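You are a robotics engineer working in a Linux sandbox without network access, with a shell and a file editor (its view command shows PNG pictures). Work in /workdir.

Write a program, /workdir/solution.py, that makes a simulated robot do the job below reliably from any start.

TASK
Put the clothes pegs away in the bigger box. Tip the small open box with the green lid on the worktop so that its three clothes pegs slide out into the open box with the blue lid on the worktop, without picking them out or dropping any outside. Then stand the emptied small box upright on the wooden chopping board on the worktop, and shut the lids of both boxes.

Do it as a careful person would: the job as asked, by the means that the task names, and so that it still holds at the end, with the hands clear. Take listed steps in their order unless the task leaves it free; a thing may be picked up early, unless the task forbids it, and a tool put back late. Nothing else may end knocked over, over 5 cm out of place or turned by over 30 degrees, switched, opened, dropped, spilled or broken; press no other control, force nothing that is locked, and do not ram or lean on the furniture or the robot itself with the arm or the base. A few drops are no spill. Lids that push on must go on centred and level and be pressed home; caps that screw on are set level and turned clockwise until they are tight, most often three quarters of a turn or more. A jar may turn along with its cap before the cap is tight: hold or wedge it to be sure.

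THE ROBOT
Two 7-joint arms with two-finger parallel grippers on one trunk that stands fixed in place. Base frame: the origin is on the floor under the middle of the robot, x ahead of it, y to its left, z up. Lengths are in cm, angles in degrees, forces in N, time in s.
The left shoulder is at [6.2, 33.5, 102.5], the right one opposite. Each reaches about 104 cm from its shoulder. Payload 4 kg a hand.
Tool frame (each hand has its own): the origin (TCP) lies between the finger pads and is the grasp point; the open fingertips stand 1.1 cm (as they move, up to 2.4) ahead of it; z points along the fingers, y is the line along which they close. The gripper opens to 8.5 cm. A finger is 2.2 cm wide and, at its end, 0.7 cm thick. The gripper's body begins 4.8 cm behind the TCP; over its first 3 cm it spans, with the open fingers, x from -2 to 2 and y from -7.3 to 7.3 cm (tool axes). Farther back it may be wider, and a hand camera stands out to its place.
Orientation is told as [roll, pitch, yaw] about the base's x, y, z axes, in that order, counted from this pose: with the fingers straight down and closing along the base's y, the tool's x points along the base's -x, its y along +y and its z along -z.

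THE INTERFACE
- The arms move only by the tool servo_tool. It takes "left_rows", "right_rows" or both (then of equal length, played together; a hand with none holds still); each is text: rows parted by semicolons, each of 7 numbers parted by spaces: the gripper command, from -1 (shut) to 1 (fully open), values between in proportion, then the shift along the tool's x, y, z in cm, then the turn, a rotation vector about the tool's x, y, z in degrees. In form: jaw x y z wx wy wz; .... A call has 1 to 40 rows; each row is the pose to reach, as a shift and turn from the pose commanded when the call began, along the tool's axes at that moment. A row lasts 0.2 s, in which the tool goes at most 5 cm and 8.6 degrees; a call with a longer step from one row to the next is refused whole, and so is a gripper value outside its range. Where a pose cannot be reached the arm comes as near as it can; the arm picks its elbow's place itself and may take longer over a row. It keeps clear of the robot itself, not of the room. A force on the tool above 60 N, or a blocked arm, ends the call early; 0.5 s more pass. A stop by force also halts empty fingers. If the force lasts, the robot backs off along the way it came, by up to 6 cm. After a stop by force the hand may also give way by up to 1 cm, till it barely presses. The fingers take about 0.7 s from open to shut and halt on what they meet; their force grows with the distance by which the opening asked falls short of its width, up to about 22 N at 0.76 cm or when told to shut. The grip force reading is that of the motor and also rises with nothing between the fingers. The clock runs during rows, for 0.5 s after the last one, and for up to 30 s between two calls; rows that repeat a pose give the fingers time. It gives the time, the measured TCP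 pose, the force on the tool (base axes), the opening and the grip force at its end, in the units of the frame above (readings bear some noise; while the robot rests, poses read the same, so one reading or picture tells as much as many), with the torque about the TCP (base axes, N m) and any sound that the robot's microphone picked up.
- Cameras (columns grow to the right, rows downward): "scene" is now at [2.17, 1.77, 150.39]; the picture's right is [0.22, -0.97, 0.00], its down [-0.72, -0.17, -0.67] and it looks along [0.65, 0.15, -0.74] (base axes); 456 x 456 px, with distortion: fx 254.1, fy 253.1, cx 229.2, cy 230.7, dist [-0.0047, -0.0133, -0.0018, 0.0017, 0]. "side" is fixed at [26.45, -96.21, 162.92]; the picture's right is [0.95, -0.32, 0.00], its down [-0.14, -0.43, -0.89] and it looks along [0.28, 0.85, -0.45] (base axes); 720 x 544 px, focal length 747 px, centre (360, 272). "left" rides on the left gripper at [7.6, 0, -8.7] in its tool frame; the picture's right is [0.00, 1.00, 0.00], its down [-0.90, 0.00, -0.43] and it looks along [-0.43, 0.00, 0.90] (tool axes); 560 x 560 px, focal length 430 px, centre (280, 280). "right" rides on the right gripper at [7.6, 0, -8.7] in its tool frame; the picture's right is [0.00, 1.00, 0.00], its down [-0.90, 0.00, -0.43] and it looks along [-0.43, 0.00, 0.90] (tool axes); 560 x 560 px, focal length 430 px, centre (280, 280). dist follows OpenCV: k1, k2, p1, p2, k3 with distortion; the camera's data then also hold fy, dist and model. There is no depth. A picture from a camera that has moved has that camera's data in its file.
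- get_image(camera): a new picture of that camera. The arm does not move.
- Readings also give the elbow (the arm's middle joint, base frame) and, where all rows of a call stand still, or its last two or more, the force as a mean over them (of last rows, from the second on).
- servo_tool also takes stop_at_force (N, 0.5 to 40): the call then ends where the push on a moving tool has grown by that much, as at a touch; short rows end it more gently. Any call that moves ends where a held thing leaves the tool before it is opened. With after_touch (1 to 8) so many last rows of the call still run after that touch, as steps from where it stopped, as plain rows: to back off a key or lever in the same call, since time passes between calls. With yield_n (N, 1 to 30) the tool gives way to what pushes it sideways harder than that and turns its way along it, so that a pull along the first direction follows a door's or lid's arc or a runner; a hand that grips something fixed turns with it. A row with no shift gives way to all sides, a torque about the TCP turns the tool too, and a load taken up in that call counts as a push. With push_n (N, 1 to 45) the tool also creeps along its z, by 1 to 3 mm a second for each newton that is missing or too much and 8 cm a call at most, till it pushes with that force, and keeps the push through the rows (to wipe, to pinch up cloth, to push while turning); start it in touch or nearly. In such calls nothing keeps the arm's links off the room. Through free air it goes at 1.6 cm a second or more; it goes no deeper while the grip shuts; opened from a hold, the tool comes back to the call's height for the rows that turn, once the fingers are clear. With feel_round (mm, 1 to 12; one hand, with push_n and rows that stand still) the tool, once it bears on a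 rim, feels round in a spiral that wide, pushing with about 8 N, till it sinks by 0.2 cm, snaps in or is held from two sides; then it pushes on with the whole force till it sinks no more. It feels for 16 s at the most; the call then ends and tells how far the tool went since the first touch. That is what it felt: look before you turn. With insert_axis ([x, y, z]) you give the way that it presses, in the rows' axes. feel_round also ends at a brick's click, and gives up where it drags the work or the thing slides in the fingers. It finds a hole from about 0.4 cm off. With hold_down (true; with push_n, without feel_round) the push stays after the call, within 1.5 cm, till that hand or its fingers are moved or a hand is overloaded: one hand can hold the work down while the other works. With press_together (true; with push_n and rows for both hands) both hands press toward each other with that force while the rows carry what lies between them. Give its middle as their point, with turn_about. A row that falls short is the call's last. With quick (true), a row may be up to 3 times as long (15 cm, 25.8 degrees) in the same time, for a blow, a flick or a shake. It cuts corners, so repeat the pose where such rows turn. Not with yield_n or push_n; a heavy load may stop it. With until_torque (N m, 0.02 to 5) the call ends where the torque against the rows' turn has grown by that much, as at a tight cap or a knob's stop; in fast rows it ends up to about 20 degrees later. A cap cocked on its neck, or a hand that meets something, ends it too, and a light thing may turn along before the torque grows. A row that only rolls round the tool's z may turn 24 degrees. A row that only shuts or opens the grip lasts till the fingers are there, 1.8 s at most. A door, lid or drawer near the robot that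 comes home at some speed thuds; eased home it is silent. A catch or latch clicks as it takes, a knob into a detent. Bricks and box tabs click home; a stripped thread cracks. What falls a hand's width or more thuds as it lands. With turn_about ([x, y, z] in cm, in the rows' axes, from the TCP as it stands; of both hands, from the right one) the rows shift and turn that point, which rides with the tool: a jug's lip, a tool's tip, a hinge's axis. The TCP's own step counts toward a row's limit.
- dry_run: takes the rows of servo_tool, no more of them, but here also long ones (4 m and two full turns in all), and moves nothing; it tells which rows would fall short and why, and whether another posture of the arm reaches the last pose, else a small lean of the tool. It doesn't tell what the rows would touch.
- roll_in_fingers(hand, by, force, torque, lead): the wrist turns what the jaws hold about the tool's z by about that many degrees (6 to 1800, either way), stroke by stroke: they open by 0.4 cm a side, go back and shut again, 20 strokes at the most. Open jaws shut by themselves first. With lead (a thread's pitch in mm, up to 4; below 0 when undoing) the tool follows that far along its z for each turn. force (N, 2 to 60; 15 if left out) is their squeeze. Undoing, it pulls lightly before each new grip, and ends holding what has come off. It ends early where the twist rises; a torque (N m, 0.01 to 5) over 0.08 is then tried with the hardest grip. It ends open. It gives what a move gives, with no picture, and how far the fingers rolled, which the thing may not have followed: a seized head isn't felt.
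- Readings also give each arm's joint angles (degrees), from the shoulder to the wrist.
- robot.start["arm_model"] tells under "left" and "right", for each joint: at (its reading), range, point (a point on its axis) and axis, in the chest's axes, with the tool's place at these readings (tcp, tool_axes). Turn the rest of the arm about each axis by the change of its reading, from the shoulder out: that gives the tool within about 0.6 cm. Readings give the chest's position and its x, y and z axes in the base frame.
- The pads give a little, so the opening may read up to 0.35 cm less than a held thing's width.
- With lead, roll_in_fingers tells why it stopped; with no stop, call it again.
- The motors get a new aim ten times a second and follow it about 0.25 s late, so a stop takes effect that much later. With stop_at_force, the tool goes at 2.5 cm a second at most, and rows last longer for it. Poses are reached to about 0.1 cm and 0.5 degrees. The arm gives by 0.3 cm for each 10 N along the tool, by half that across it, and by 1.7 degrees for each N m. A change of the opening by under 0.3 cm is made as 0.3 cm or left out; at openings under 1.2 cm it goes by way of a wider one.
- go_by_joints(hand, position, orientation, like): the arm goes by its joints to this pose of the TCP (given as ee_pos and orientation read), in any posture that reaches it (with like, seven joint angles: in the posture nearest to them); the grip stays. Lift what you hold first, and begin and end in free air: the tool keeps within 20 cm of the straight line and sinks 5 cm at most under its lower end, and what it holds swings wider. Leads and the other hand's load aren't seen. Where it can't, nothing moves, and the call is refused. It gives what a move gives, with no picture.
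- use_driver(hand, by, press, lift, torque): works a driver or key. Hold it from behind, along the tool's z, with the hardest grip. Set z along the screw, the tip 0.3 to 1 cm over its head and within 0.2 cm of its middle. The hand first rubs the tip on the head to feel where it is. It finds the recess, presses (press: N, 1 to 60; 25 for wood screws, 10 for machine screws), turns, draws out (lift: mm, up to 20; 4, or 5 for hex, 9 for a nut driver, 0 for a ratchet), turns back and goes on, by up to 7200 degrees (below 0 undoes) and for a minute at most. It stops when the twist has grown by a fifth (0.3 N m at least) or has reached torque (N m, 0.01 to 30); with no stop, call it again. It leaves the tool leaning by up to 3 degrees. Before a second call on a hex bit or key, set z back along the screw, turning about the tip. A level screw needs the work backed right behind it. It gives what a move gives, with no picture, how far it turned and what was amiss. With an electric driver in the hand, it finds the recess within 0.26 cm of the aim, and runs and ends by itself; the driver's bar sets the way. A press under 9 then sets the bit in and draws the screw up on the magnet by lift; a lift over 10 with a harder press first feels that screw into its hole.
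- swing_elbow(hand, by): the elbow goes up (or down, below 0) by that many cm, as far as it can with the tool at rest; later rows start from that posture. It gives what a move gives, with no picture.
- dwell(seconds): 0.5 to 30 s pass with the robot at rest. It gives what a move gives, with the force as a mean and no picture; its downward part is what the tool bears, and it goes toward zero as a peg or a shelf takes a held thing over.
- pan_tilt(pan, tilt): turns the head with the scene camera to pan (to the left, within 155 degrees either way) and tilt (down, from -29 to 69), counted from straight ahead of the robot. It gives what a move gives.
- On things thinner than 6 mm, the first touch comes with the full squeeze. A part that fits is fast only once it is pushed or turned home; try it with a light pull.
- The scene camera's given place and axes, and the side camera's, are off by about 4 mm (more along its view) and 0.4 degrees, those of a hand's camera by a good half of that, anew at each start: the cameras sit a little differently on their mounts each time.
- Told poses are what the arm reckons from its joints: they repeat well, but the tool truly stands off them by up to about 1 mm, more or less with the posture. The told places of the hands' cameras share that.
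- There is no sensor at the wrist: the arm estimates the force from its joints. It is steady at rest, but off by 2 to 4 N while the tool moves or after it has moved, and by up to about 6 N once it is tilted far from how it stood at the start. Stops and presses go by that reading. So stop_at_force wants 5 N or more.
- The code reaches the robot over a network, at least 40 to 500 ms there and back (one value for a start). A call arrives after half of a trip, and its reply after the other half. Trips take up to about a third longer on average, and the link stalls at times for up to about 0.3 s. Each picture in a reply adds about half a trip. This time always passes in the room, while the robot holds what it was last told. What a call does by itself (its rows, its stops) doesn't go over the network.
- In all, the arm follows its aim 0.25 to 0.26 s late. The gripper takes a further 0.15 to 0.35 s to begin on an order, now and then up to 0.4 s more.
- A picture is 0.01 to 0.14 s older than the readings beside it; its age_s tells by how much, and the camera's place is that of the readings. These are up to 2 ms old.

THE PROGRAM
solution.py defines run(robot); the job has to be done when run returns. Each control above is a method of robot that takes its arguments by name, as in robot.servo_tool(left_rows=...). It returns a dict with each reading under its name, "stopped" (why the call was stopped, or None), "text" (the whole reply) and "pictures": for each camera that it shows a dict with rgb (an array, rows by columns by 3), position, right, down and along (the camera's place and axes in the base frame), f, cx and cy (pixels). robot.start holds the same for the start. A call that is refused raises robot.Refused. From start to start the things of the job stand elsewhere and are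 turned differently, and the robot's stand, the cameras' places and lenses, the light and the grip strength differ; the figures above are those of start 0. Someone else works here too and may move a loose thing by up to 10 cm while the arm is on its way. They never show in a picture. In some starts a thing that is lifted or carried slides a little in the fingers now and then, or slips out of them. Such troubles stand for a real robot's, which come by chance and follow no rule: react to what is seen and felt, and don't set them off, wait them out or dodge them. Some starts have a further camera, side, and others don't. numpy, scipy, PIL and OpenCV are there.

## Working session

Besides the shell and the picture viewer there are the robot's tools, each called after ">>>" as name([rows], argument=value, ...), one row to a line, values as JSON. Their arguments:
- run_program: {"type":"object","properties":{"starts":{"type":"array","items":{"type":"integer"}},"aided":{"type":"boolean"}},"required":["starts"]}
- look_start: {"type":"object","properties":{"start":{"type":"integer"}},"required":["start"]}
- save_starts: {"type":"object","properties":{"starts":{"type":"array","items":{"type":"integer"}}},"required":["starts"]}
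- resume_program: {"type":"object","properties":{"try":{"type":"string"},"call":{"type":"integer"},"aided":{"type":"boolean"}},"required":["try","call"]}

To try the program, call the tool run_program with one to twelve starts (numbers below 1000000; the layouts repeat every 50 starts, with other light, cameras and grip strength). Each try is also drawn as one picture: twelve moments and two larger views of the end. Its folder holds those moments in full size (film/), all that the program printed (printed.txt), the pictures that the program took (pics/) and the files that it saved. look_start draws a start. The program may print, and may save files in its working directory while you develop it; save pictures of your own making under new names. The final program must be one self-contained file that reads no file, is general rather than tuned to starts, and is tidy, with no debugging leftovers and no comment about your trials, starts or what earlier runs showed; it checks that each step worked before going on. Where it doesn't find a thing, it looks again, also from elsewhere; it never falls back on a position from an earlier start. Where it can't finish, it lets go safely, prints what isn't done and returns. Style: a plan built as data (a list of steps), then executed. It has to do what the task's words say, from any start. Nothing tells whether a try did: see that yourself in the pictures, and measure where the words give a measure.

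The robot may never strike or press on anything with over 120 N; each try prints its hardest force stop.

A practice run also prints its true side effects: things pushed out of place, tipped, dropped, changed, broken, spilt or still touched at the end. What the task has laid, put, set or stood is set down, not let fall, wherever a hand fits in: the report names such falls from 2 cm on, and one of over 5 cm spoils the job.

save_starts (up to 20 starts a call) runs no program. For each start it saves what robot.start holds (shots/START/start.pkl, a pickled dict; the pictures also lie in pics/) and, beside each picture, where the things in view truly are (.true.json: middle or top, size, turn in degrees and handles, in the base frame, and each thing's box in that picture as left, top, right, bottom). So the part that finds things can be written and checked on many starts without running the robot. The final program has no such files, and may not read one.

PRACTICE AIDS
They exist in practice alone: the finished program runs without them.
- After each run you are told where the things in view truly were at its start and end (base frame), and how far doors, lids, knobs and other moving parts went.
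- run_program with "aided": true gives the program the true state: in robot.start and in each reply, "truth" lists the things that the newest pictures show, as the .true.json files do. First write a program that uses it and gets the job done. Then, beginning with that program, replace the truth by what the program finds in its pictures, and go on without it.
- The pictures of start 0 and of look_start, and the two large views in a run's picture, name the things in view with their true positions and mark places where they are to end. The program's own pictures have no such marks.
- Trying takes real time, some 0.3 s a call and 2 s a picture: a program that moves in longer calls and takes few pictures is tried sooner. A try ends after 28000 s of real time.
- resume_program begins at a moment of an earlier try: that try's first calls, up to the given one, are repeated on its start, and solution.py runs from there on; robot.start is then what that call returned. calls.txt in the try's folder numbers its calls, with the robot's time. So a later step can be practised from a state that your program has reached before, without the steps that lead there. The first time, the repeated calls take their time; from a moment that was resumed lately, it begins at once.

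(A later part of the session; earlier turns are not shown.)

>>> run_program(starts=[105,103,114,115,116,117,118,119,120,121,123,124], aided=true)

```text
start 105: the program ran to its end; ended at 303 s after 176 calls; force stops 0; side effects: none; picture: runs/029_start105/film.png
truly, at the start (base frame, cm): snack box middle [52.0, -5.0, 94.2], turned 0.0 degrees; lunch box middle [43.9, -23.1, 95.0], turned 67.0 degrees; clothes peg middle [52.0, -3.0, 92.9], turned 0.0 degrees; clothes peg middle [52.0, -5.0, 92.9], turned 0.0 degrees; clothes peg middle [52.0, -7.0, 92.9], turned 0.0 degrees; bamboo chopping board middle [57.2, 25.7, 92.6], turned 6.0 degrees; snack box lid middle [52.0, 0.9, 100.4], turned to 115.0 degrees (shut 0.0, open 115.0); lunch box lid middle [35.9, -19.7, 103.7], turned to 115.0 degrees (shut 0.0, open 115.0); clothes peg jaw middle [52.0, -3.0, 93.8], turned to -0.0 degrees (shut 0.0, open 13.0); clothes peg jaw middle [52.0, -7.0, 93.8], turned to -0.0 degrees (shut 0.0, open 13.0); clothes peg jaw middle [52.0, -5.0, 93.8], turned to -0.0 degrees (shut 0.0, open 13.0)
truly, at the end (base frame, cm): snack box middle [58.0, 25.4, 95.5], turned 46.0 degrees; lunch box middle [44.0, -23.1, 95.0], turned 67.0 degrees; clothes peg middle [48.5, -24.9, 92.9], turned 70.0 degrees; clothes peg middle [45.3, -24.3, 93.5], turned 70.0 degrees; clothes peg middle [43.8, -23.9, 92.9], turned 72.0 degrees; bamboo chopping board middle [57.2, 25.7, 92.6], turned 6.0 degrees; snack box lid middle [58.1, 25.3, 98.1], turned to -0.0 degrees (shut 0.0, open 115.0); lunch box lid middle [44.1, -23.2, 98.3], turned to -0.0 degrees (shut 0.0, open 115.0); clothes peg jaw middle [43.0, -23.6, 92.9], turned to -0.0 degrees (shut 0.0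, open 13.0); clothes peg jaw middle [47.8, -24.6, 92.9], turned to -0.0 degrees (shut 0.0, open 13.0); clothes peg jaw middle [45.3, -24.3, 92.6], turned to -0.0 degrees (shut 0.0, open 13.0)
truly, parts that move: snack box lid turns from 0 (shut) to 115 (open) degrees: 115 at the start, -0 to 115 on the way, -0 at the end; lunch box lid turns from 0 (shut) to 115 (open) degrees: 115 at the start, -0 to 115 on the way, -0 at the end; clothes peg jaw turns from 0 (shut) to 13 (open) degrees: -0 at the start, -0 to -0 on the way, -0 at the end; clothes peg jaw turns from 0 (shut) to 13 (open) degrees: -0 at the start, -0 to -0 on the way, -0 at the end; clothes peg jaw turns from 0 (shut) to 13 (open) degrees: -0 at the start, -0 to -0 on the way, -0 at the end; food box cupboard drawer slides from 0 (shut) to 410 (open) mm: 0 at the start, 0 to 0 on the way, 0 at the end; bowl cupboard drawer slides from 0 (shut) to 410 (open) mm: 0 at the start, 0 to 0 on the way, 0 at the end; clothes peg jaw turns from 0 (shut) to 13 (open) degrees: -0 at the start, -0 to -0 on the way, -0 at the end
The pegs are in the lunch box, the small box stands on the board and both lids are shut.
time 300.2 calls 176

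start 103: the program ran to its end; ended at 288 s after 194 calls; force stops 0; side effects: none; picture: runs/029_start103/film.png
truly, at the start (base frame, cm): snack box middle [47.0, 0.0, 94.2], turned 0.0 degrees; lunch box middle [67.7, -16.0, 95.0], turned 56.0 degrees; clothes peg middle [47.0, 2.0, 92.9], turned 0.0 degrees; clothes peg middle [47.0, 0.0, 92.9], turned 0.0 degrees; clothes peg middle [47.0, -2.0, 92.9], turned 0.0 degrees; bamboo chopping board middle [43.7, 40.7, 92.6], turned -90.0 degrees; snack box lid middle [47.0, 5.9, 100.4], turned to 115.0 degrees (shut 0.0, open 115.0); lunch box lid middle [60.5, -11.2, 103.7], turned to 115.0 degrees (shut 0.0, open 115.0); clothes peg jaw middle [47.0, 2.0, 93.8], turned to -0.0 degrees (shut 0.0, open 13.0); clothes peg jaw middle [47.0, 0.0, 93.8], turned to -0.0 degrees (shut 0.0, open 13.0); clothes peg jaw middle [47.0, -2.0, 93.8], turned to -0.0 degrees (shut 0.0, open 13.0)
truly, at the end (base frame, cm): snack box middle [43.3, 40.6, 95.5], turned 46.0 degrees; lunch box middle [67.8, -16.0, 95.0], turned 56.0 degrees; clothes peg middle [74.2, -14.8, 93.5], turned 56.0 degrees; clothes peg middle [71.5, -16.3, 93.5], turned 59.0 degrees; clothes peg middle [64.8, -22.8, 93.5], turned -33.0 degrees; bamboo chopping board middle [43.7, 40.7, 92.6], turned -90.0 degrees; snack box lid middle [43.4, 40.5, 98.1], turned to -0.0 degrees (shut 0.0, open 115.0); lunch box lid middle [68.0, -16.1, 98.3], turned to -0.0 degrees (shut 0.0, open 115.0); sticky note middle [59.0, -3.5, 150.5], turned -90.0 degrees
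truly, parts that move: snack box lid turns from 0 (shut) to 115 (open) degrees: 115 at the start, -0 to 115 on the way, -0 at the end; lunch box lid turns from 0 (shut) to 115 (open) degrees: 115 at the start, -0 to 115 on the way, -0 at the end; clothes peg jaw turns from 0 (shut) to 13 (open) degrees: -0 at the start, -0 to -0 on the way, -0 at the end; clothes peg jaw turns from 0 (shut) to 13 (open) degrees: -0 at the start, -0 to -0 on the way, -0 at the end; clothes peg jaw turns from 0 (shut) to 13 (open) degrees: -0 at the start, -0 to -0 on the way, -0 at the end; food box cupboard drawer slides from 0 (shut) to 410 (open) mm: 0 at the start, 0 to 0 on the way, 0 at the end; bowl cupboard drawer slides from 0 (shut) to 410 (open) mm: 0 at the start, 0 to 0 on the way, 0 at the end; clothes peg jaw turns from 0 (shut) to 13 (open) degrees: -0 at the start, -0 to -0 on the way, -0 at the end
The pegs are in the lunch box, the small box stands on the board and both lids are shut.
time 285.6 calls 194

start 114: the program ran to its end; ended at 278 s after 145 calls; force stops 0; side effects: none; picture: runs/029_start114/film.png
truly, at the start (base frame, cm): snack box middle [57.0, 5.0, 94.2], turned 0.0 degrees; lunch box middle [56.0, -33.3, 95.1], turned -155.0 degrees; clothes peg middle [57.0, 7.0, 92.9], turned 0.0 degrees; clothes peg middle [57.0, 5.0, 92.9], turned 0.0 degrees; clothes peg middle [57.0, 3.0, 92.9], turned 0.0 degrees; bamboo chopping board middle [62.6, 47.5, 92.6], turned 87.0 degrees; snack box lid middle [57.0, 10.9, 100.4], turned to 115.0 degrees (shut 0.0, open 115.0); lunch box lid middle [59.7, -41.1, 103.8], turned to 115.0 degrees (shut 0.0, open 115.0); clothes peg jaw middle [57.0, 7.0, 93.8], turned to -0.0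 degrees (shut 0.0, open 13.0); clothes peg jaw middle [57.0, 5.0, 93.8], turned to -0.0 degrees (shut 0.0, open 13.0); clothes peg jaw middle [57.0, 3.0, 93.8], turned to -0.0 degrees (shut 0.0, open 13.0); sticky note middle [69.0, 1.5, 150.5], turned -90.0 degrees
truly, at the end (base frame, cm): snack box middle [61.9, 47.7, 95.5], turned 31.0 degrees; lunch box middle [55.9, -33.0, 95.1], turned -154.0 degrees; clothes peg middle [56.7, -32.7, 93.6], turned -50.0 degrees; bamboo chopping board middle [62.6, 47.5, 92.6], turned 87.0 degrees; snack box lid middle [62.0, 47.6, 98.1], turned to -0.0 degrees (shut 0.0, open 115.0); lunch box lid middle [55.8, -32.8, 98.4], turned to -0.0 degrees (shut 0.0, open 115.0); red checked tea towel middle [65.8, -58.2, 136.2], its own corners [[65.0, -53.6, 121.7], [64.4, -62.2, 120.7], [66.2, -63.0, 121.2], [65.8, -54.2, 120.5]], 6% lying open; clothes peg jaw middle [54.6, -34.3, 92.8], turned to -0.0 degrees (shut 0.0, open 13.0); clothes peg jaw middle [55.6, -33.5, 92.8], turned to -0.0 degrees (shut 0.0, open 13.0); clothes peg jaw middle [56.7, -32.7, 92.8], turned to -0.0 degrees (shut 0.0, open 13.0)
truly, parts that move: snack box lid turns from 0 (shut) to 115 (open) degrees: 115 at the start, -0 to 115 on the way, -0 at the end; lunch box lid turns from 0 (shut) to 115 (open) degrees: 115 at the start, -0 to 115 on the way, -0 at the end; clothes peg jaw turns from 0 (shut) to 13 (open) degrees: -0 at the start, -0 to -0 on the way, -0 at the end; clothes peg jaw turns from 0 (shut) to 13 (open) degrees: -0 at the start, -0 to -0 on the way, -0 at the end; clothes peg jaw turns from 0 (shut) to 13 (open) degrees: -0 at the start, -0 to -0 on the way, -0 at the end; food box cupboard drawer slides from 0 (shut) to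 410 (open) mm: 0 at the start, 0 to 0 on the way, 0 at the end; bowl cupboard drawer slides from 0 (shut) to 410 (open) mm: 0 at the start, 0 to 0 on the way, 0 at the end; clothes peg jaw turns from 0 (shut) to 13 (open) degrees: -0 at the start, -0 to -0 on the way, -0 at the end
The pegs are in the lunch box, the small box stands on the board and both lids are shut.
time 273.3 calls 145

start 115: the program ran to its end; ended at 309 s after 165 calls; force stops 0; side effects: none; picture: runs/029_start115/film.png
truly, at the start (base frame, cm): snack box middle [47.0, -5.0, 94.2], turned 0.0 degrees; lunch box middle [76.3, -24.1, 95.0], turned -33.0 degrees; clothes peg middle [47.0, -3.0, 92.9], turned 0.0 degrees; clothes peg middle [47.0, -5.0, 92.9], turned 0.0 degrees; clothes peg middle [47.0, -7.0, 92.9], turned 0.0 degrees; bamboo chopping board middle [51.1, 32.4, 92.6], turned -146.0 degrees; snack box lid middle [47.0, 0.9, 100.4], turned to 115.0 degrees (shut 0.0, open 115.0); lunch box lid middle [81.0, -16.8, 103.7], turned to 115.0 degrees (shut 0.0, open 115.0); clothes peg jaw middle [47.0, -7.0, 93.8], turned to -0.0 degrees (shut 0.0, open 13.0); clothes peg jaw middle [47.0, -5.0, 93.8], turned to -0.0 degrees (shut 0.0, open 13.0); clothes peg jaw middle [47.0, -3.0, 93.8], turned to -0.0 degrees (shut 0.0, open 13.0); sticky note middle [58.9, -8.5, 150.5], turned -90.0 degrees
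truly, at the end (base frame, cm): snack box middle [51.6, 31.6, 95.5], turned 47.0 degrees; lunch box middle [76.2, -24.3, 95.0], turned -33.0 degrees; clothes peg middle [74.4, -29.2, 93.5], turned -33.0 degrees; clothes peg middle [74.9, -28.3, 93.5], turned -35.0 degrees; clothes peg middle [75.3, -27.3, 93.5], turned -34.0 degrees; bamboo chopping board middle [51.1, 32.4, 92.6], turned -146.0 degrees; snack box lid middle [51.7, 31.5, 98.1], turned to -0.0 degrees (shut 0.0, open 115.0); lunch box lid middle [76.2, -24.4, 98.3], turned to -0.0 degrees (shut 0.0, open 115.0); sticky note middle [58.9, -8.5, 150.5], turned -90.0 degrees
truly, parts that move: snack box lid turns from 0 (shut) to 115 (open) degrees: 115 at the start, -0 to 115 on the way, -0 at the end; lunch box lid turns from 0 (shut) to 115 (open) degrees: 115 at the start, -0 to 115 on the way, -0 at the end; clothes peg jaw turns from 0 (shut) to 13 (open) degrees: -0 at the start, -0 to -0 on the way, -0 at the end; clothes peg jaw turns from 0 (shut) to 13 (open) degrees: -0 at the start, -0 to -0 on the way, -0 at the end; clothes peg jaw turns from 0 (shut) to 13 (open) degrees: -0 at the start, -0 to -0 on the way, -0 at the end; front right hob knob turns from 0 (shut) to 240 (open) degrees: -0 at the start, -0 to -0 on the way, -0 at the end; lid turns from 0 (shut) to 82 (open) degrees: -0 at the start, -0 to -0 on the way, -0 at the end; bowl cupboard drawer slides from 0 (shut) to 410 (open) mm: 0 at the start, 0 to 0 on the way, 0 at the end
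The pegs are in the lunch box, the small box stands on the board and both lids are shut.
time 305.0 calls 165

start 116: the program ran to its end; ended at 258 s after 176 calls; force stops 0; side effects: none; picture: runs/029_start116/film.png
truly, at the start (base frame, cm): snack box middle [57.0, 0.0, 94.2], turned 0.0 degrees; lunch box middle [54.0, -17.2, 95.0], turned 13.0 degrees; clothes peg middle [57.0, 2.0, 92.9], turned 0.0 degrees; clothes peg middle [57.0, 0.0, 92.9], turned 0.0 degrees; clothes peg middle [57.0, -2.0, 92.9], turned 0.0 degrees; bamboo chopping board middle [62.8, 27.9, 92.6], turned 89.0 degrees; snack box lid middle [57.0, 5.9, 100.4], turned to 115.0 degrees (shut 0.0, open 115.0); lunch box lid middle [52.0, -8.7, 103.7], turned to 115.0 degrees (shut 0.0, open 115.0); clothes peg jaw middle [57.0, 2.0, 93.8], turned to -0.0 degrees (shut 0.0, open 13.0); clothes peg jaw middle [57.0, 0.0, 93.8], turned to -0.0 degrees (shut 0.0, open 13.0); clothes peg jaw middle [57.0, -2.0, 93.8], turned to -0.0 degrees (shut 0.0, open 13.0); sticky note middle [69.0, -3.5, 150.5], turned -90.0 degrees
truly, at the end (base frame, cm): snack box middle [63.0, 28.2, 95.5], turned 30.0 degrees; lunch box middle [54.0, -17.4, 95.0], turned 13.0 degrees; clothes peg middle [56.2, -21.4, 92.9], turned 23.0 degrees; clothes peg middle [55.6, -19.7, 92.9], turned 22.0 degrees; bamboo chopping board middle [62.8, 27.9, 92.6], turned 89.0 degrees; snack box lid middle [63.1, 28.1, 98.1], turned to -0.0 degrees (shut 0.0, open 115.0); lunch box lid middle [54.1, -17.5, 98.3], turned to -0.0 degrees (shut 0.0, open 115.0); red checked tea towel middle [65.8, -63.2, 136.2], its own corners [[65.0, -58.6, 121.7], [64.4, -67.2, 120.7], [66.2, -68.0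, 121.2], [65.8, -59.2, 120.5]], 6% lying open
truly, parts that move: snack box lid turns from 0 (shut) to 115 (open) degrees: 115 at the start, -0 to 115 on the way, -0 at the end; lunch box lid turns from 0 (shut) to 115 (open) degrees: 115 at the start, -0 to 115 on the way, -0 at the end; clothes peg jaw turns from 0 (shut) to 13 (open) degrees: -0 at the start, -0 to -0 on the way, -0 at the end; clothes peg jaw turns from 0 (shut) to 13 (open) degrees: -0 at the start, -0 to -0 on the way, -0 at the end; clothes peg jaw turns from 0 (shut) to 13 (open) degrees: -0 at the start, -0 to -0 on the way, -0 at the end; clothes peg jaw turns from 0 (shut) to 13 (open) degrees: -0 at the start, -0 to -0 on the way, -0 at the end; bowl cupboard drawer slides from 0 (shut) to 410 (open) mm: 0 at the start, 0 to 0 on the way, 0 at the end; food box cupboard drawer slides from 0 (shut) to 410 (open) mm: 0 at the start, 0 to 0 on the way, 0 at the end
shut the small box: no arm can reach the green lid
The pegs are in the lunch box, the small box stands on the board and both lids are shut.
time 256.2 calls 176

start 117: the program ran to its end; ended at 178 s after 83 calls; force stops 0; side effects: snack box is still touched; picture: runs/029_start117/film.png
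truly, at the start (base frame, cm): snack box middle [47.0, 5.0, 94.2], turned 0.0 degrees; lunch box middle [39.5, -32.7, 95.2], turned 106.0 degrees; clothes peg middle [47.0, 7.0, 92.9], turned 0.0 degrees; clothes peg middle [47.0, 5.0, 92.9], turned 0.0 degrees; clothes peg middle [47.0, 3.0, 92.9], turned 0.0 degrees; bamboo chopping board middle [51.6, 46.8, 92.6], turned 170.0 degrees; snack box lid middle [47.0, 10.9, 100.4], turned to 115.0 degrees (shut 0.0, open 115.0); lunch box lid middle [31.0, -35.1, 103.7], turned to 115.0 degrees (shut 0.0, open 115.0); clothes peg jaw middle [47.0, 7.0, 93.8], turned to -0.0 degrees (shut 0.0, open 13.0); clothes peg jaw middle [47.0, 5.0, 93.8], turned to -0.0 degrees (shut 0.0, open 13.0); clothes peg jaw middle [47.0, 3.0, 93.8], turned to -0.0 degrees (shut 0.0, open 13.0); sticky note middle [59.0, 1.5, 150.5], turned -90.0 degrees
truly, at the end (base frame, cm): snack box middle [85.6, 53.9, 101.1], turned 0.0 degrees; lunch box middle [39.5, -32.7, 95.2], turned 106.0 degrees; clothes peg middle [85.6, 56.0, 99.8], turned 1.0 degrees; clothes peg middle [85.6, 54.0, 99.8], turned 1.0 degrees; clothes peg middle [85.6, 52.0, 99.8], turned 1.0 degrees; bamboo chopping board middle [51.6, 46.8, 92.6], turned 170.0 degrees; snack box lid middle [85.6, 59.7, 107.2], turned to 115.0 degrees (shut 0.0, open 115.0); lunch box lid middle [31.0, -35.1, 103.7], turned to 115.0 degrees (shut 0.0, open 115.0); clothes peg jaw middle [85.6, 54.0, 100.6], turned to -0.0 degrees (shut 0.0, open 13.0); clothes peg jaw middle [85.6, 52.0, 100.6], turned to -0.0 degrees (shut 0.0, open 13.0); clothes peg jaw middle [85.6, 56.0, 100.6], turned to -0.0 degrees (shut 0.0, open 13.0); kettle base middle [87.5, 31.5, 92.9], turned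 -78.0 degrees; red checked tea towel middle [55.8, -58.2, 136.2], its own corners [[55.0, -53.6, 121.7], [54.4, -62.2, 120.7], [56.2, -63.0, 121.2], [55.8, -54.2, 120.5]], 6% lying open; glass kettle middle [88.1, 28.5, 103.9], turned -78.0 degrees; lid middle [87.7, 31.0, 113.8], turned to -0.0 degrees (shut 0.0, open 82.0); switch middle [89.7, 21.0, 95.4], turned to 0.0 degrees (shut 0.0, open 14.0)
truly, parts that move: snack box lid turns from 0 (shut) to 115 (open) degrees: 115 at the start, 115 to 115 on the way, 115 at the end; lunch box lid turns from 0 (shut) to 115 (open) degrees: 115 at the start, 115 to 115 on the way, 115 at the end; clothes peg jaw turns from 0 (shut) to 13 (open) degrees: -0 at the start, -0 to -0 on the way, -0 at the end; clothes peg jaw turns from 0 (shut) to 13 (open) degrees: -0 at the start, -0 to -0 on the way, -0 at the end; clothes peg jaw turns from 0 (shut) to 13 (open) degrees: -0 at the start, -0 to -0 on the way, -0 at the end; bowl cupboard drawer slides from 0 (shut) to 410 (open) mm: 0 at the start, 0 to 0 on the way, 0 at the end; food box cupboard drawer slides from 0 (shut) to 410 (open) mm: 0 at the start, 0 to 0 on the way, 0 at the end; lid turns from 0 (shut) to 82 (open) degrees: -0 at the start, -0 to -0 on the way, -0 at the end
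take the small box: the lunch box is no longer where it was
tip the pegs into the lunch box: the lunch box is no longer where it was
tip the pegs into the lunch box: there is no room to put the small box down
tip the pegs into the lunch box: there is no room to put the small box down
tip the pegs into the lunch box: there is no room to put the small box down
tip the pegs into the lunch box: there is no room to put the small box down
tip the pegs into the lunch box: there is no room to put the small box down
tip the pegs into the lunch box: there is no room to put the small box down
tip the pegs into the lunch box: there is no room to put the small box down
while letting go: there is no room to put the small box down
Not done: tip the pegs into the lunch box; stand the small box on the board; see that the pegs lie in the lunch box; shut the small box; shut the lunch box; take the hands away and check.
time 140.3 calls 83

start 118: the program ran to its end; ended at 296 s after 195 calls; force stops 0; side effects: none; picture: runs/029_start118/film.png
truly, at the start (base frame, cm): snack box middle [47.0, 5.0, 94.2], turned 0.0 degrees; lunch box middle [69.5, -4.7, 95.0], turned 41.0 degrees; clothes peg middle [47.0, 7.0, 92.9], turned 0.0 degrees; clothes peg middle [47.0, 5.0, 92.9], turned 0.0 degrees; clothes peg middle [47.0, 3.0, 92.9], turned 0.0 degrees; bamboo chopping board middle [51.9, 44.3, 92.6], turned 65.0 degrees; snack box lid middle [47.0, 10.9, 100.4], turned to 115.0 degrees (shut 0.0, open 115.0); lunch box lid middle [63.8, 1.9, 103.7], turned to 115.0 degrees (shut 0.0, open 115.0); clothes peg jaw middle [47.0, 3.0, 93.8], turned to -0.0 degrees (shut 0.0, open 13.0); clothes peg jaw middle [47.0, 5.0, 93.8], turned to -0.0 degrees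 (shut 0.0, open 13.0); clothes peg jaw middle [47.0, 7.0, 93.8], turned to -0.0 degrees (shut 0.0, open 13.0); sticky note middle [58.9, 1.5, 150.5], turned -90.0 degrees
truly, at the end (base frame, cm): snack box middle [52.0, 42.9, 95.5], turned 29.0 degrees; lunch box middle [69.6, -4.8, 95.0], turned 41.0 degrees; clothes peg middle [71.0, -8.9, 92.9], turned 48.0 degrees; clothes peg middle [68.9, -7.0, 93.5], turned 49.0 degrees; clothes peg middle [66.2, -4.9, 92.9], turned 53.0 degrees; bamboo chopping board middle [51.9, 44.3, 92.6], turned 65.0 degrees; snack box lid middle [52.0, 42.7, 98.1], turned to -0.0 degrees (shut 0.0, open 115.0); lunch box lid middle [69.7, -4.9, 98.3], turned to -0.0 degrees (shut 0.0, open 115.0); red checked tea towel middle [55.8, -58.2, 136.2], its own corners [[55.0, -53.6, 121.7], [54.4, -62.2, 120.7], [56.2, -63.0, 121.2], [55.8, -54.2, 120.5]], 6% lying open; sticky note middle [58.9, 1.5, 150.5], turned -90.0 degrees
truly, parts that move: snack box lid turns from 0 (shut) to 115 (open) degrees: 115 at the start, -0 to 115 on the way, -0 at the end; lunch box lid turns from 0 (shut) to 115 (open) degrees: 115 at the start, -0 to 115 on the way, -0 at the end; clothes peg jaw turns from 0 (shut) to 13 (open) degrees: -0 at the start, -0 to -0 on the way, -0 at the end; clothes peg jaw turns from 0 (shut) to 13 (open) degrees: -0 at the start, -0 to -0 on the way, -0 at the end; clothes peg jaw turns from 0 (shut) to 13 (open) degrees: -0 at the start, -0 to -0 on the way, -0 at the end; food box cupboard drawer slides from 0 (shut) to 410 (open) mm: 0 at the start, 0 to 0 on the way, 0 at the end; bowl cupboard drawer slides from 0 (shut) to 410 (open) mm: 0 at the start, 0 to 0 on the way, 0 at the end; clothes peg jaw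 turns from 0 (shut) to 13 (open) degrees: -0 at the start, -0 to -0 on the way, -0 at the end
The pegs are in the lunch box, the small box stands on the board and both lids are shut.
time 294.0 calls 195

start 119: the program ran to its end; ended at 290 s after 176 calls; force stops 0; side effects: none; picture: runs/029_start119/film.png
truly, at the start (base frame, cm): snack box middle [52.0, 0.0, 94.2], turned 0.0 degrees; lunch box middle [53.8, -12.0, 95.0], turned 178.0 degrees; clothes peg middle [52.0, 2.0, 92.9], turned 0.0 degrees; clothes peg middle [52.0, 0.0, 92.9], turned 0.0 degrees; clothes peg middle [52.0, -2.0, 92.9], turned 0.0 degrees; bamboo chopping board middle [57.0, 42.8, 92.6], turned -13.0 degrees; snack box lid middle [52.0, 5.9, 100.4], turned to 115.0 degrees (shut 0.0, open 115.0); lunch box lid middle [53.5, -20.7, 103.7], turned to 115.0 degrees (shut 0.0, open 115.0); clothes peg jaw middle [52.0, 2.0, 93.8], turned to -0.0 degrees (shut 0.0, open 13.0); clothes peg jaw middle [52.0, -2.0, 93.8], turned to -0.0 degrees (shut 0.0, open 13.0); clothes peg jaw middle [52.0, 0.0, 93.8], turned to -0.0 degrees (shut 0.0, open 13.0); sticky note middle [63.9, -3.5, 150.5], turned -90.0 degrees
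truly, at the end (base frame, cm): snack box middle [57.2, 43.0, 95.5], turned -120.0 degrees; lunch box middle [53.8, -11.9, 95.0], turned 178.0 degrees; clothes peg middle [53.7, -6.7, 93.5], turned 179.0 degrees; clothes peg middle [53.9, -8.1, 93.5], turned -175.0 degrees; clothes peg middle [54.0, -9.7, 93.5], turned 176.0 degrees; bamboo chopping board middle [57.0, 42.8, 92.6], turned -13.0 degrees; snack box lid middle [57.0, 43.1, 98.1], turned to -0.0 degrees (shut 0.0, open 115.0); lunch box lid middle [53.8, -11.7, 98.3], turned to -0.0 degrees (shut 0.0, open 115.0); red checked tea towel middle [60.8, -63.2, 136.2], its own corners [[60.0, -58.6, 121.7], [59.4, -67.2, 120.7], [61.2, -68.0, 121.2], [60.8, -59.2, 120.5]], 6% lying open; sticky note middle [63.9, -3.5, 150.5], turned -90.0 degrees
truly, parts that move: snack box lid turns from 0 (shut) to 115 (open) degrees: 115 at the start, -0 to 115 on the way, -0 at the end; lunch box lid turns from 0 (shut) to 115 (open) degrees: 115 at the start, -0 to 115 on the way, -0 at the end; clothes peg jaw turns from 0 (shut) to 13 (open) degrees: -0 at the start, -0 to -0 on the way, -0 at the end; clothes peg jaw turns from 0 (shut) to 13 (open) degrees: -0 at the start, -0 to -0 on the way, -0 at the end; clothes peg jaw turns from 0 (shut) to 13 (open) degrees: -0 at the start, -0 to -0 on the way, -0 at the end; food box cupboard drawer slides from 0 (shut) to 410 (open) mm: 0 at the start, 0 to 0 on the way, 0 at the end; bowl cupboard drawer slides from 0 (shut) to 410 (open) mm: 0 at the start, 0 to 0 on the way, 0 at the end; switch turns from 0 (shut) to 14 (open) degrees: 0 at the start, 0 to 0 on the way, 0 at the end
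The pegs are in the lunch box, the small box stands on the board and both lids are shut.
time 287.9 calls 176

start 120: the program ran to its end; ended at 243 s after 143 calls; force stops 0; side effects: none; picture: runs/029_start120/film.png
truly, at the start (base frame, cm): snack box middle [47.0, 5.0, 94.2], turned 0.0 degrees; lunch box middle [66.9, -16.0, 95.0], turned 147.0 degrees; clothes peg middle [47.0, 7.0, 92.9], turned 0.0 degrees; clothes peg middle [47.0, 5.0, 92.9], turned 0.0 degrees; clothes peg middle [47.0, 3.0, 92.9], turned 0.0 degrees; bamboo chopping board middle [53.3, 51.7, 92.6], turned 1.0 degrees; snack box lid middle [47.0, 10.9, 100.4], turned to 115.0 degrees (shut 0.0, open 115.0); lunch box lid middle [62.1, -23.3, 103.7], turned to 115.0 degrees (shut 0.0, open 115.0); clothes peg jaw middle [47.0, 7.0, 93.8], turned to -0.0 degrees (shut 0.0, open 13.0); clothes peg jaw middle [47.0, 5.0, 93.8], turned to -0.0 degrees (shut 0.0, open 13.0); clothes peg jaw middle [47.0, 3.0, 93.8], turned to -0.0 degrees (shut 0.0, open 13.0); sticky note middle [58.9, 1.5, 150.5], turned -90.0 degrees
truly, at the end (base frame, cm): snack box middle [53.1, 51.4, 95.5], turned 30.0 degrees; lunch box middle [66.9, -15.9, 95.0], turned 147.0 degrees; clothes peg middle [63.5, -19.8, 93.5], turned -33.0 degrees; clothes peg middle [63.9, -18.9, 93.5], turned -33.0 degrees; clothes peg middle [65.4, -16.7, 93.5], turned -34.0 degrees; bamboo chopping board middle [53.3, 51.7, 92.6], turned 1.0 degrees; snack box lid middle [53.1, 51.2, 98.1], turned to -0.0 degrees (shut 0.0, open 115.0); lunch box lid middle [67.0, -15.8, 98.3], turned to -0.0 degrees (shut 0.0, open 115.0); sticky note middle [58.9, 1.5, 150.5], turned -90.0 degrees
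truly, parts that move: snack box lid turns from 0 (shut) to 115 (open) degrees: 115 at the start, -0 to 115 on the way, -0 at the end; lunch box lid turns from 0 (shut) to 115 (open) degrees: 115 at the start, -0 to 115 on the way, -0 at the end; clothes peg jaw turns from 0 (shut) to 13 (open) degrees: -0 at the start, -0 to -0 on the way, -0 at the end; clothes peg jaw turns from 0 (shut) to 13 (open) degrees: -0 at the start, -0 to -0 on the way, -0 at the end; clothes peg jaw turns from 0 (shut) to 13 (open) degrees: -0 at the start, -0 to -0 on the way, -0 at the end; food box cupboard drawer slides from 0 (shut) to 410 (open) mm: 0 at the start, 0 to 0 on the way, 0 at the end; bowl cupboard drawer slides from 0 (shut) to 410 (open) mm: 0 at the start, 0 to 0 on the way, 0 at the end; clothes peg jaw turns from 0 (shut) to 13 (open) degrees: -0 at the start, -0 to -0 on the way, -0 at the end
The pegs are in the lunch box, the small box stands on the board and both lids are shut.
time 239.9 calls 143

start 121: the program ran to its end; ended at 246 s after 165 calls; force stops 0; side effects: none; picture: runs/029_start121/film.png
truly, at the start (base frame, cm): snack box middle [57.0, 0.0, 94.2], turned 0.0 degrees; lunch box middle [70.1, -22.4, 95.0], turned -83.0 degrees; clothes peg middle [57.0, 2.0, 92.9], turned 0.0 degrees; clothes peg middle [57.0, 0.0, 92.9], turned 0.0 degrees; clothes peg middle [57.0, -2.0, 92.9], turned 0.0 degrees; bamboo chopping board middle [55.1, 33.2, 92.6], turned 95.0 degrees; snack box lid middle [57.0, 5.9, 100.4], turned to 115.0 degrees (shut 0.0, open 115.0); lunch box lid middle [78.7, -21.3, 103.7], turned to 115.0 degrees (shut 0.0, open 115.0); clothes peg jaw middle [57.0, 2.0, 93.8], turned to -0.0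 degrees (shut 0.0, open 13.0); clothes peg jaw middle [57.0, 0.0, 93.8], turned to -0.0 degrees (shut 0.0, open 13.0); clothes peg jaw middle [57.0, -2.0, 93.8], turned to -0.0 degrees (shut 0.0, open 13.0)
truly, at the end (base frame, cm): snack box middle [55.2, 22.4, 95.5], turned 55.0 degrees; lunch box middle [68.7, -22.7, 95.0], turned -84.0 degrees; clothes peg middle [67.6, -22.7, 93.5], turned 4.0 degrees; clothes peg middle [67.5, -21.4, 93.5], turned 2.0 degrees; clothes peg middle [67.7, -20.0, 93.5], turned 5.0 degrees; bamboo chopping board middle [55.1, 33.2, 92.6], turned 95.0 degrees; snack box lid middle [55.3, 22.3, 98.1], turned to -0.0 degrees (shut 0.0, open 115.0); lunch box lid middle [68.5, -22.7, 98.3], turned to -0.0 degrees (shut 0.0, open 115.0)
truly, parts that move: snack box lid turns from 0 (shut) to 115 (open) degrees: 115 at the start, -0 to 115 on the way, -0 at the end; lunch box lid turns from 0 (shut) to 115 (open) degrees: 115 at the start, -0 to 115 on the way, -0 at the end; clothes peg jaw turns from 0 (shut) to 13 (open) degrees: -0 at the start, -0 to -0 on the way, -0 at the end; clothes peg jaw turns from 0 (shut) to 13 (open) degrees: -0 at the start, -0 to -0 on the way, -0 at the end; clothes peg jaw turns from 0 (shut) to 13 (open) degrees: -0 at the start, -0 to -0 on the way, -0 at the end; clothes peg jaw turns from 0 (shut) to 13 (open) degrees: -0 at the start, -0 to -0 on the way, -0 at the end; front right hob knob turns from 0 (shut) to 240 (open) degrees: -0 at the start, -0 to -0 on the way, -0 at the end; bowl cupboard drawer slides from 0 (shut) to 410 (open) mm: 0 at the start, 0 to 0 on the way, 0 at the end
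shut the small box: the small box is no longer where it was
The pegs are in the lunch box, the small box stands on the board and both lids are shut.
time 245.1 calls 165

start 123: the program ran to its end; ended at 326 s after 170 calls; force stops 0; side effects: none; picture: runs/029_start123/film.png
truly, at the start (base frame, cm): snack box middle [52.0, 0.0, 94.2], turned 0.0 degrees; lunch box middle [64.1, -18.5, 95.0], turned 27.0 degrees; clothes peg middle [52.0, 2.0, 92.9], turned 0.0 degrees; clothes peg middle [52.0, 0.0, 92.9], turned 0.0 degrees; clothes peg middle [52.0, -2.0, 92.9], turned 0.0 degrees; bamboo chopping board middle [52.9, 35.9, 92.6], turned 173.0 degrees; snack box lid middle [52.0, 5.9, 100.4], turned to 115.0 degrees (shut 0.0, open 115.0); lunch box lid middle [60.1, -10.7, 103.7], turned to 115.0 degrees (shut 0.0, open 115.0); clothes peg jaw middle [52.0, -2.0, 93.8], turned to -0.0 degrees (shut 0.0, open 13.0); clothes peg jaw middle [52.0, 0.0, 93.8], turned to -0.0 degrees (shut 0.0, open 13.0); clothes peg jaw middle [52.0, 2.0, 93.8], turned to -0.0 degrees (shut 0.0, open 13.0); sticky note middle [63.9, -3.5, 150.5], turned -90.0 degrees
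truly, at the end (base frame, cm): snack box middle [52.9, 35.3, 95.5], turned 31.0 degrees; lunch box middle [64.1, -18.5, 95.0], turned 27.0 degrees; clothes peg middle [64.6, -23.4, 92.9], turned 34.0 degrees; clothes peg middle [63.3, -22.0, 92.9], turned 35.0 degrees; clothes peg middle [62.1, -20.5, 92.9], turned 37.0 degrees; bamboo chopping board middle [52.9, 35.9, 92.6], turned 173.0 degrees; snack box lid middle [53.0, 35.2, 98.1], turned to -0.0 degrees (shut 0.0, open 115.0); lunch box lid middle [64.2, -18.7, 98.3], turned to -0.0 degrees (shut 0.0, open 115.0); red checked tea towel middle [60.8, -63.2, 136.2], its own corners [[60.0, -58.6, 121.7], [59.4, -67.2, 120.7], [61.2, -68.0, 121.2], [60.8, -59.2, 120.5]], 6% lying open; sticky note middle [63.9, -3.5, 150.5], turned -90.0 degrees
truly, parts that move: snack box lid turns from 0 (shut) to 115 (open) degrees: 115 at the start, -0 to 115 on the way, -0 at the end; lunch box lid turns from 0 (shut) to 115 (open) degrees: 115 at the start, -0 to 115 on the way, -0 at the end; clothes peg jaw turns from 0 (shut) to 13 (open) degrees: -0 at the start, -0 to -0 on the way, -0 at the end; clothes peg jaw turns from 0 (shut) to 13 (open) degrees: -0 at the start, -0 to -0 on the way, -0 at the end; clothes peg jaw turns from 0 (shut) to 13 (open) degrees: -0 at the start, -0 to -0 on the way, -0 at the end; bowl cupboard drawer slides from 0 (shut) to 410 (open) mm: 0 at the start, 0 to 0 on the way, 0 at the end; food box cupboard drawer slides from 0 (shut) to 410 (open) mm: 0 at the start, 0 to 0 on the way, 0 at the end; clothes peg jaw turns from 0 (shut) to 13 (open) degrees: -0 at the start, -0 to -0 on the way, -0 at the end
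The pegs are in the lunch box, the small box stands on the board and both lids are shut.
time 322.4 calls 170

start 124: the program ran to its end; ended at 300 s after 184 calls; force stops 0; side effects: none; picture: runs/029_start124/film.png
truly, at the start (base frame, cm): snack box middle [47.0, 5.0, 94.2], turned 0.0 degrees; lunch box middle [58.3, -30.7, 95.0], turned 82.0 degrees; clothes peg middle [47.0, 7.0, 92.9], turned 0.0 degrees; clothes peg middle [47.0, 5.0, 92.9], turned 0.0 degrees; clothes peg middle [47.0, 3.0, 92.9], turned 0.0 degrees; bamboo chopping board middle [49.0, 36.3, 92.6], turned -175.0 degrees; snack box lid middle [47.0, 10.9, 100.4], turned to 115.0 degrees (shut 0.0, open 115.0); lunch box lid middle [49.7, -29.5, 103.7], turned to 115.0 degrees (shut 0.0, open 115.0); clothes peg jaw middle [47.0, 7.0, 93.8], turned to -0.0 degrees (shut 0.0, open 13.0); clothes peg jaw middle [47.0, 5.0, 93.8], turned to -0.0 degrees (shut 0.0, open 13.0); clothes peg jaw middle [47.0, 3.0, 93.8], turned to -0.0 degrees (shut 0.0, open 13.0)
truly, at the end (base frame, cm): snack box middle [49.7, 35.7, 95.5], turned 135.0 degrees; lunch box middle [58.4, -30.7, 95.0], turned 82.0 degrees; clothes peg middle [60.5, -32.7, 93.5], turned 67.0 degrees; clothes peg middle [57.4, -30.2, 93.5], turned 72.0 degrees; bamboo chopping board middle [49.0, 36.3, 92.6], turned -175.0 degrees; snack box lid middle [49.8, 35.8, 98.1], turned to -0.0 degrees (shut 0.0, open 115.0); lunch box lid middle [58.5, -30.8, 98.3], turned to -0.0 degrees (shut 0.0, open 115.0); red checked tea towel middle [55.8, -58.2, 136.2], its own corners [[55.0, -53.6, 121.7], [54.4, -62.2, 120.7], [56.2, -63.0, 121.2], [55.8, -54.2, 120.5]], 6% lying open; clothes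 peg jaw middle [57.4, -30.2, 92.6], turned to -0.0 degrees (shut 0.0, open 13.0); clothes peg jaw middle [58.9, -30.7, 92.6], turned to -0.0 degrees (shut 0.0, open 13.0); clothes peg jaw middle [60.5, -32.7, 92.6], turned to -0.0 degrees (shut 0.0, open 13.0)
truly, parts that move: snack box lid turns from 0 (shut) to 115 (open) degrees: 115 at the start, -0 to 115 on the way, -0 at the end; lunch box lid turns from 0 (shut) to 115 (open) degrees: 115 at the start, -0 to 115 on the way, -0 at the end; clothes peg jaw turns from 0 (shut) to 13 (open) degrees: -0 at the start, -0 to -0 on the way, -0 at the end; clothes peg jaw turns from 0 (shut) to 13 (open) degrees: -0 at the start, -0 to -0 on the way, -0 at the end; clothes peg jaw turns from 0 (shut) to 13 (open) degrees: -0 at the start, -0 to -0 on the way, -0 at the end; food box cupboard drawer slides from 0 (shut) to 410 (open) mm: 0 at the start, 0 to 0 on the way, 0 at the end; bowl cupboard drawer slides from 0 (shut) to 410 (open) mm: 0 at the start, 0 to 0 on the way, 0 at the end; clothes peg jaw turns from 0 (shut) to 13 (open) degrees: -0 at the start, -0 to -0 on the way, -0 at the end
The pegs are in the lunch box, the small box stands on the board and both lids are shut.
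time 297.5 calls 184
```

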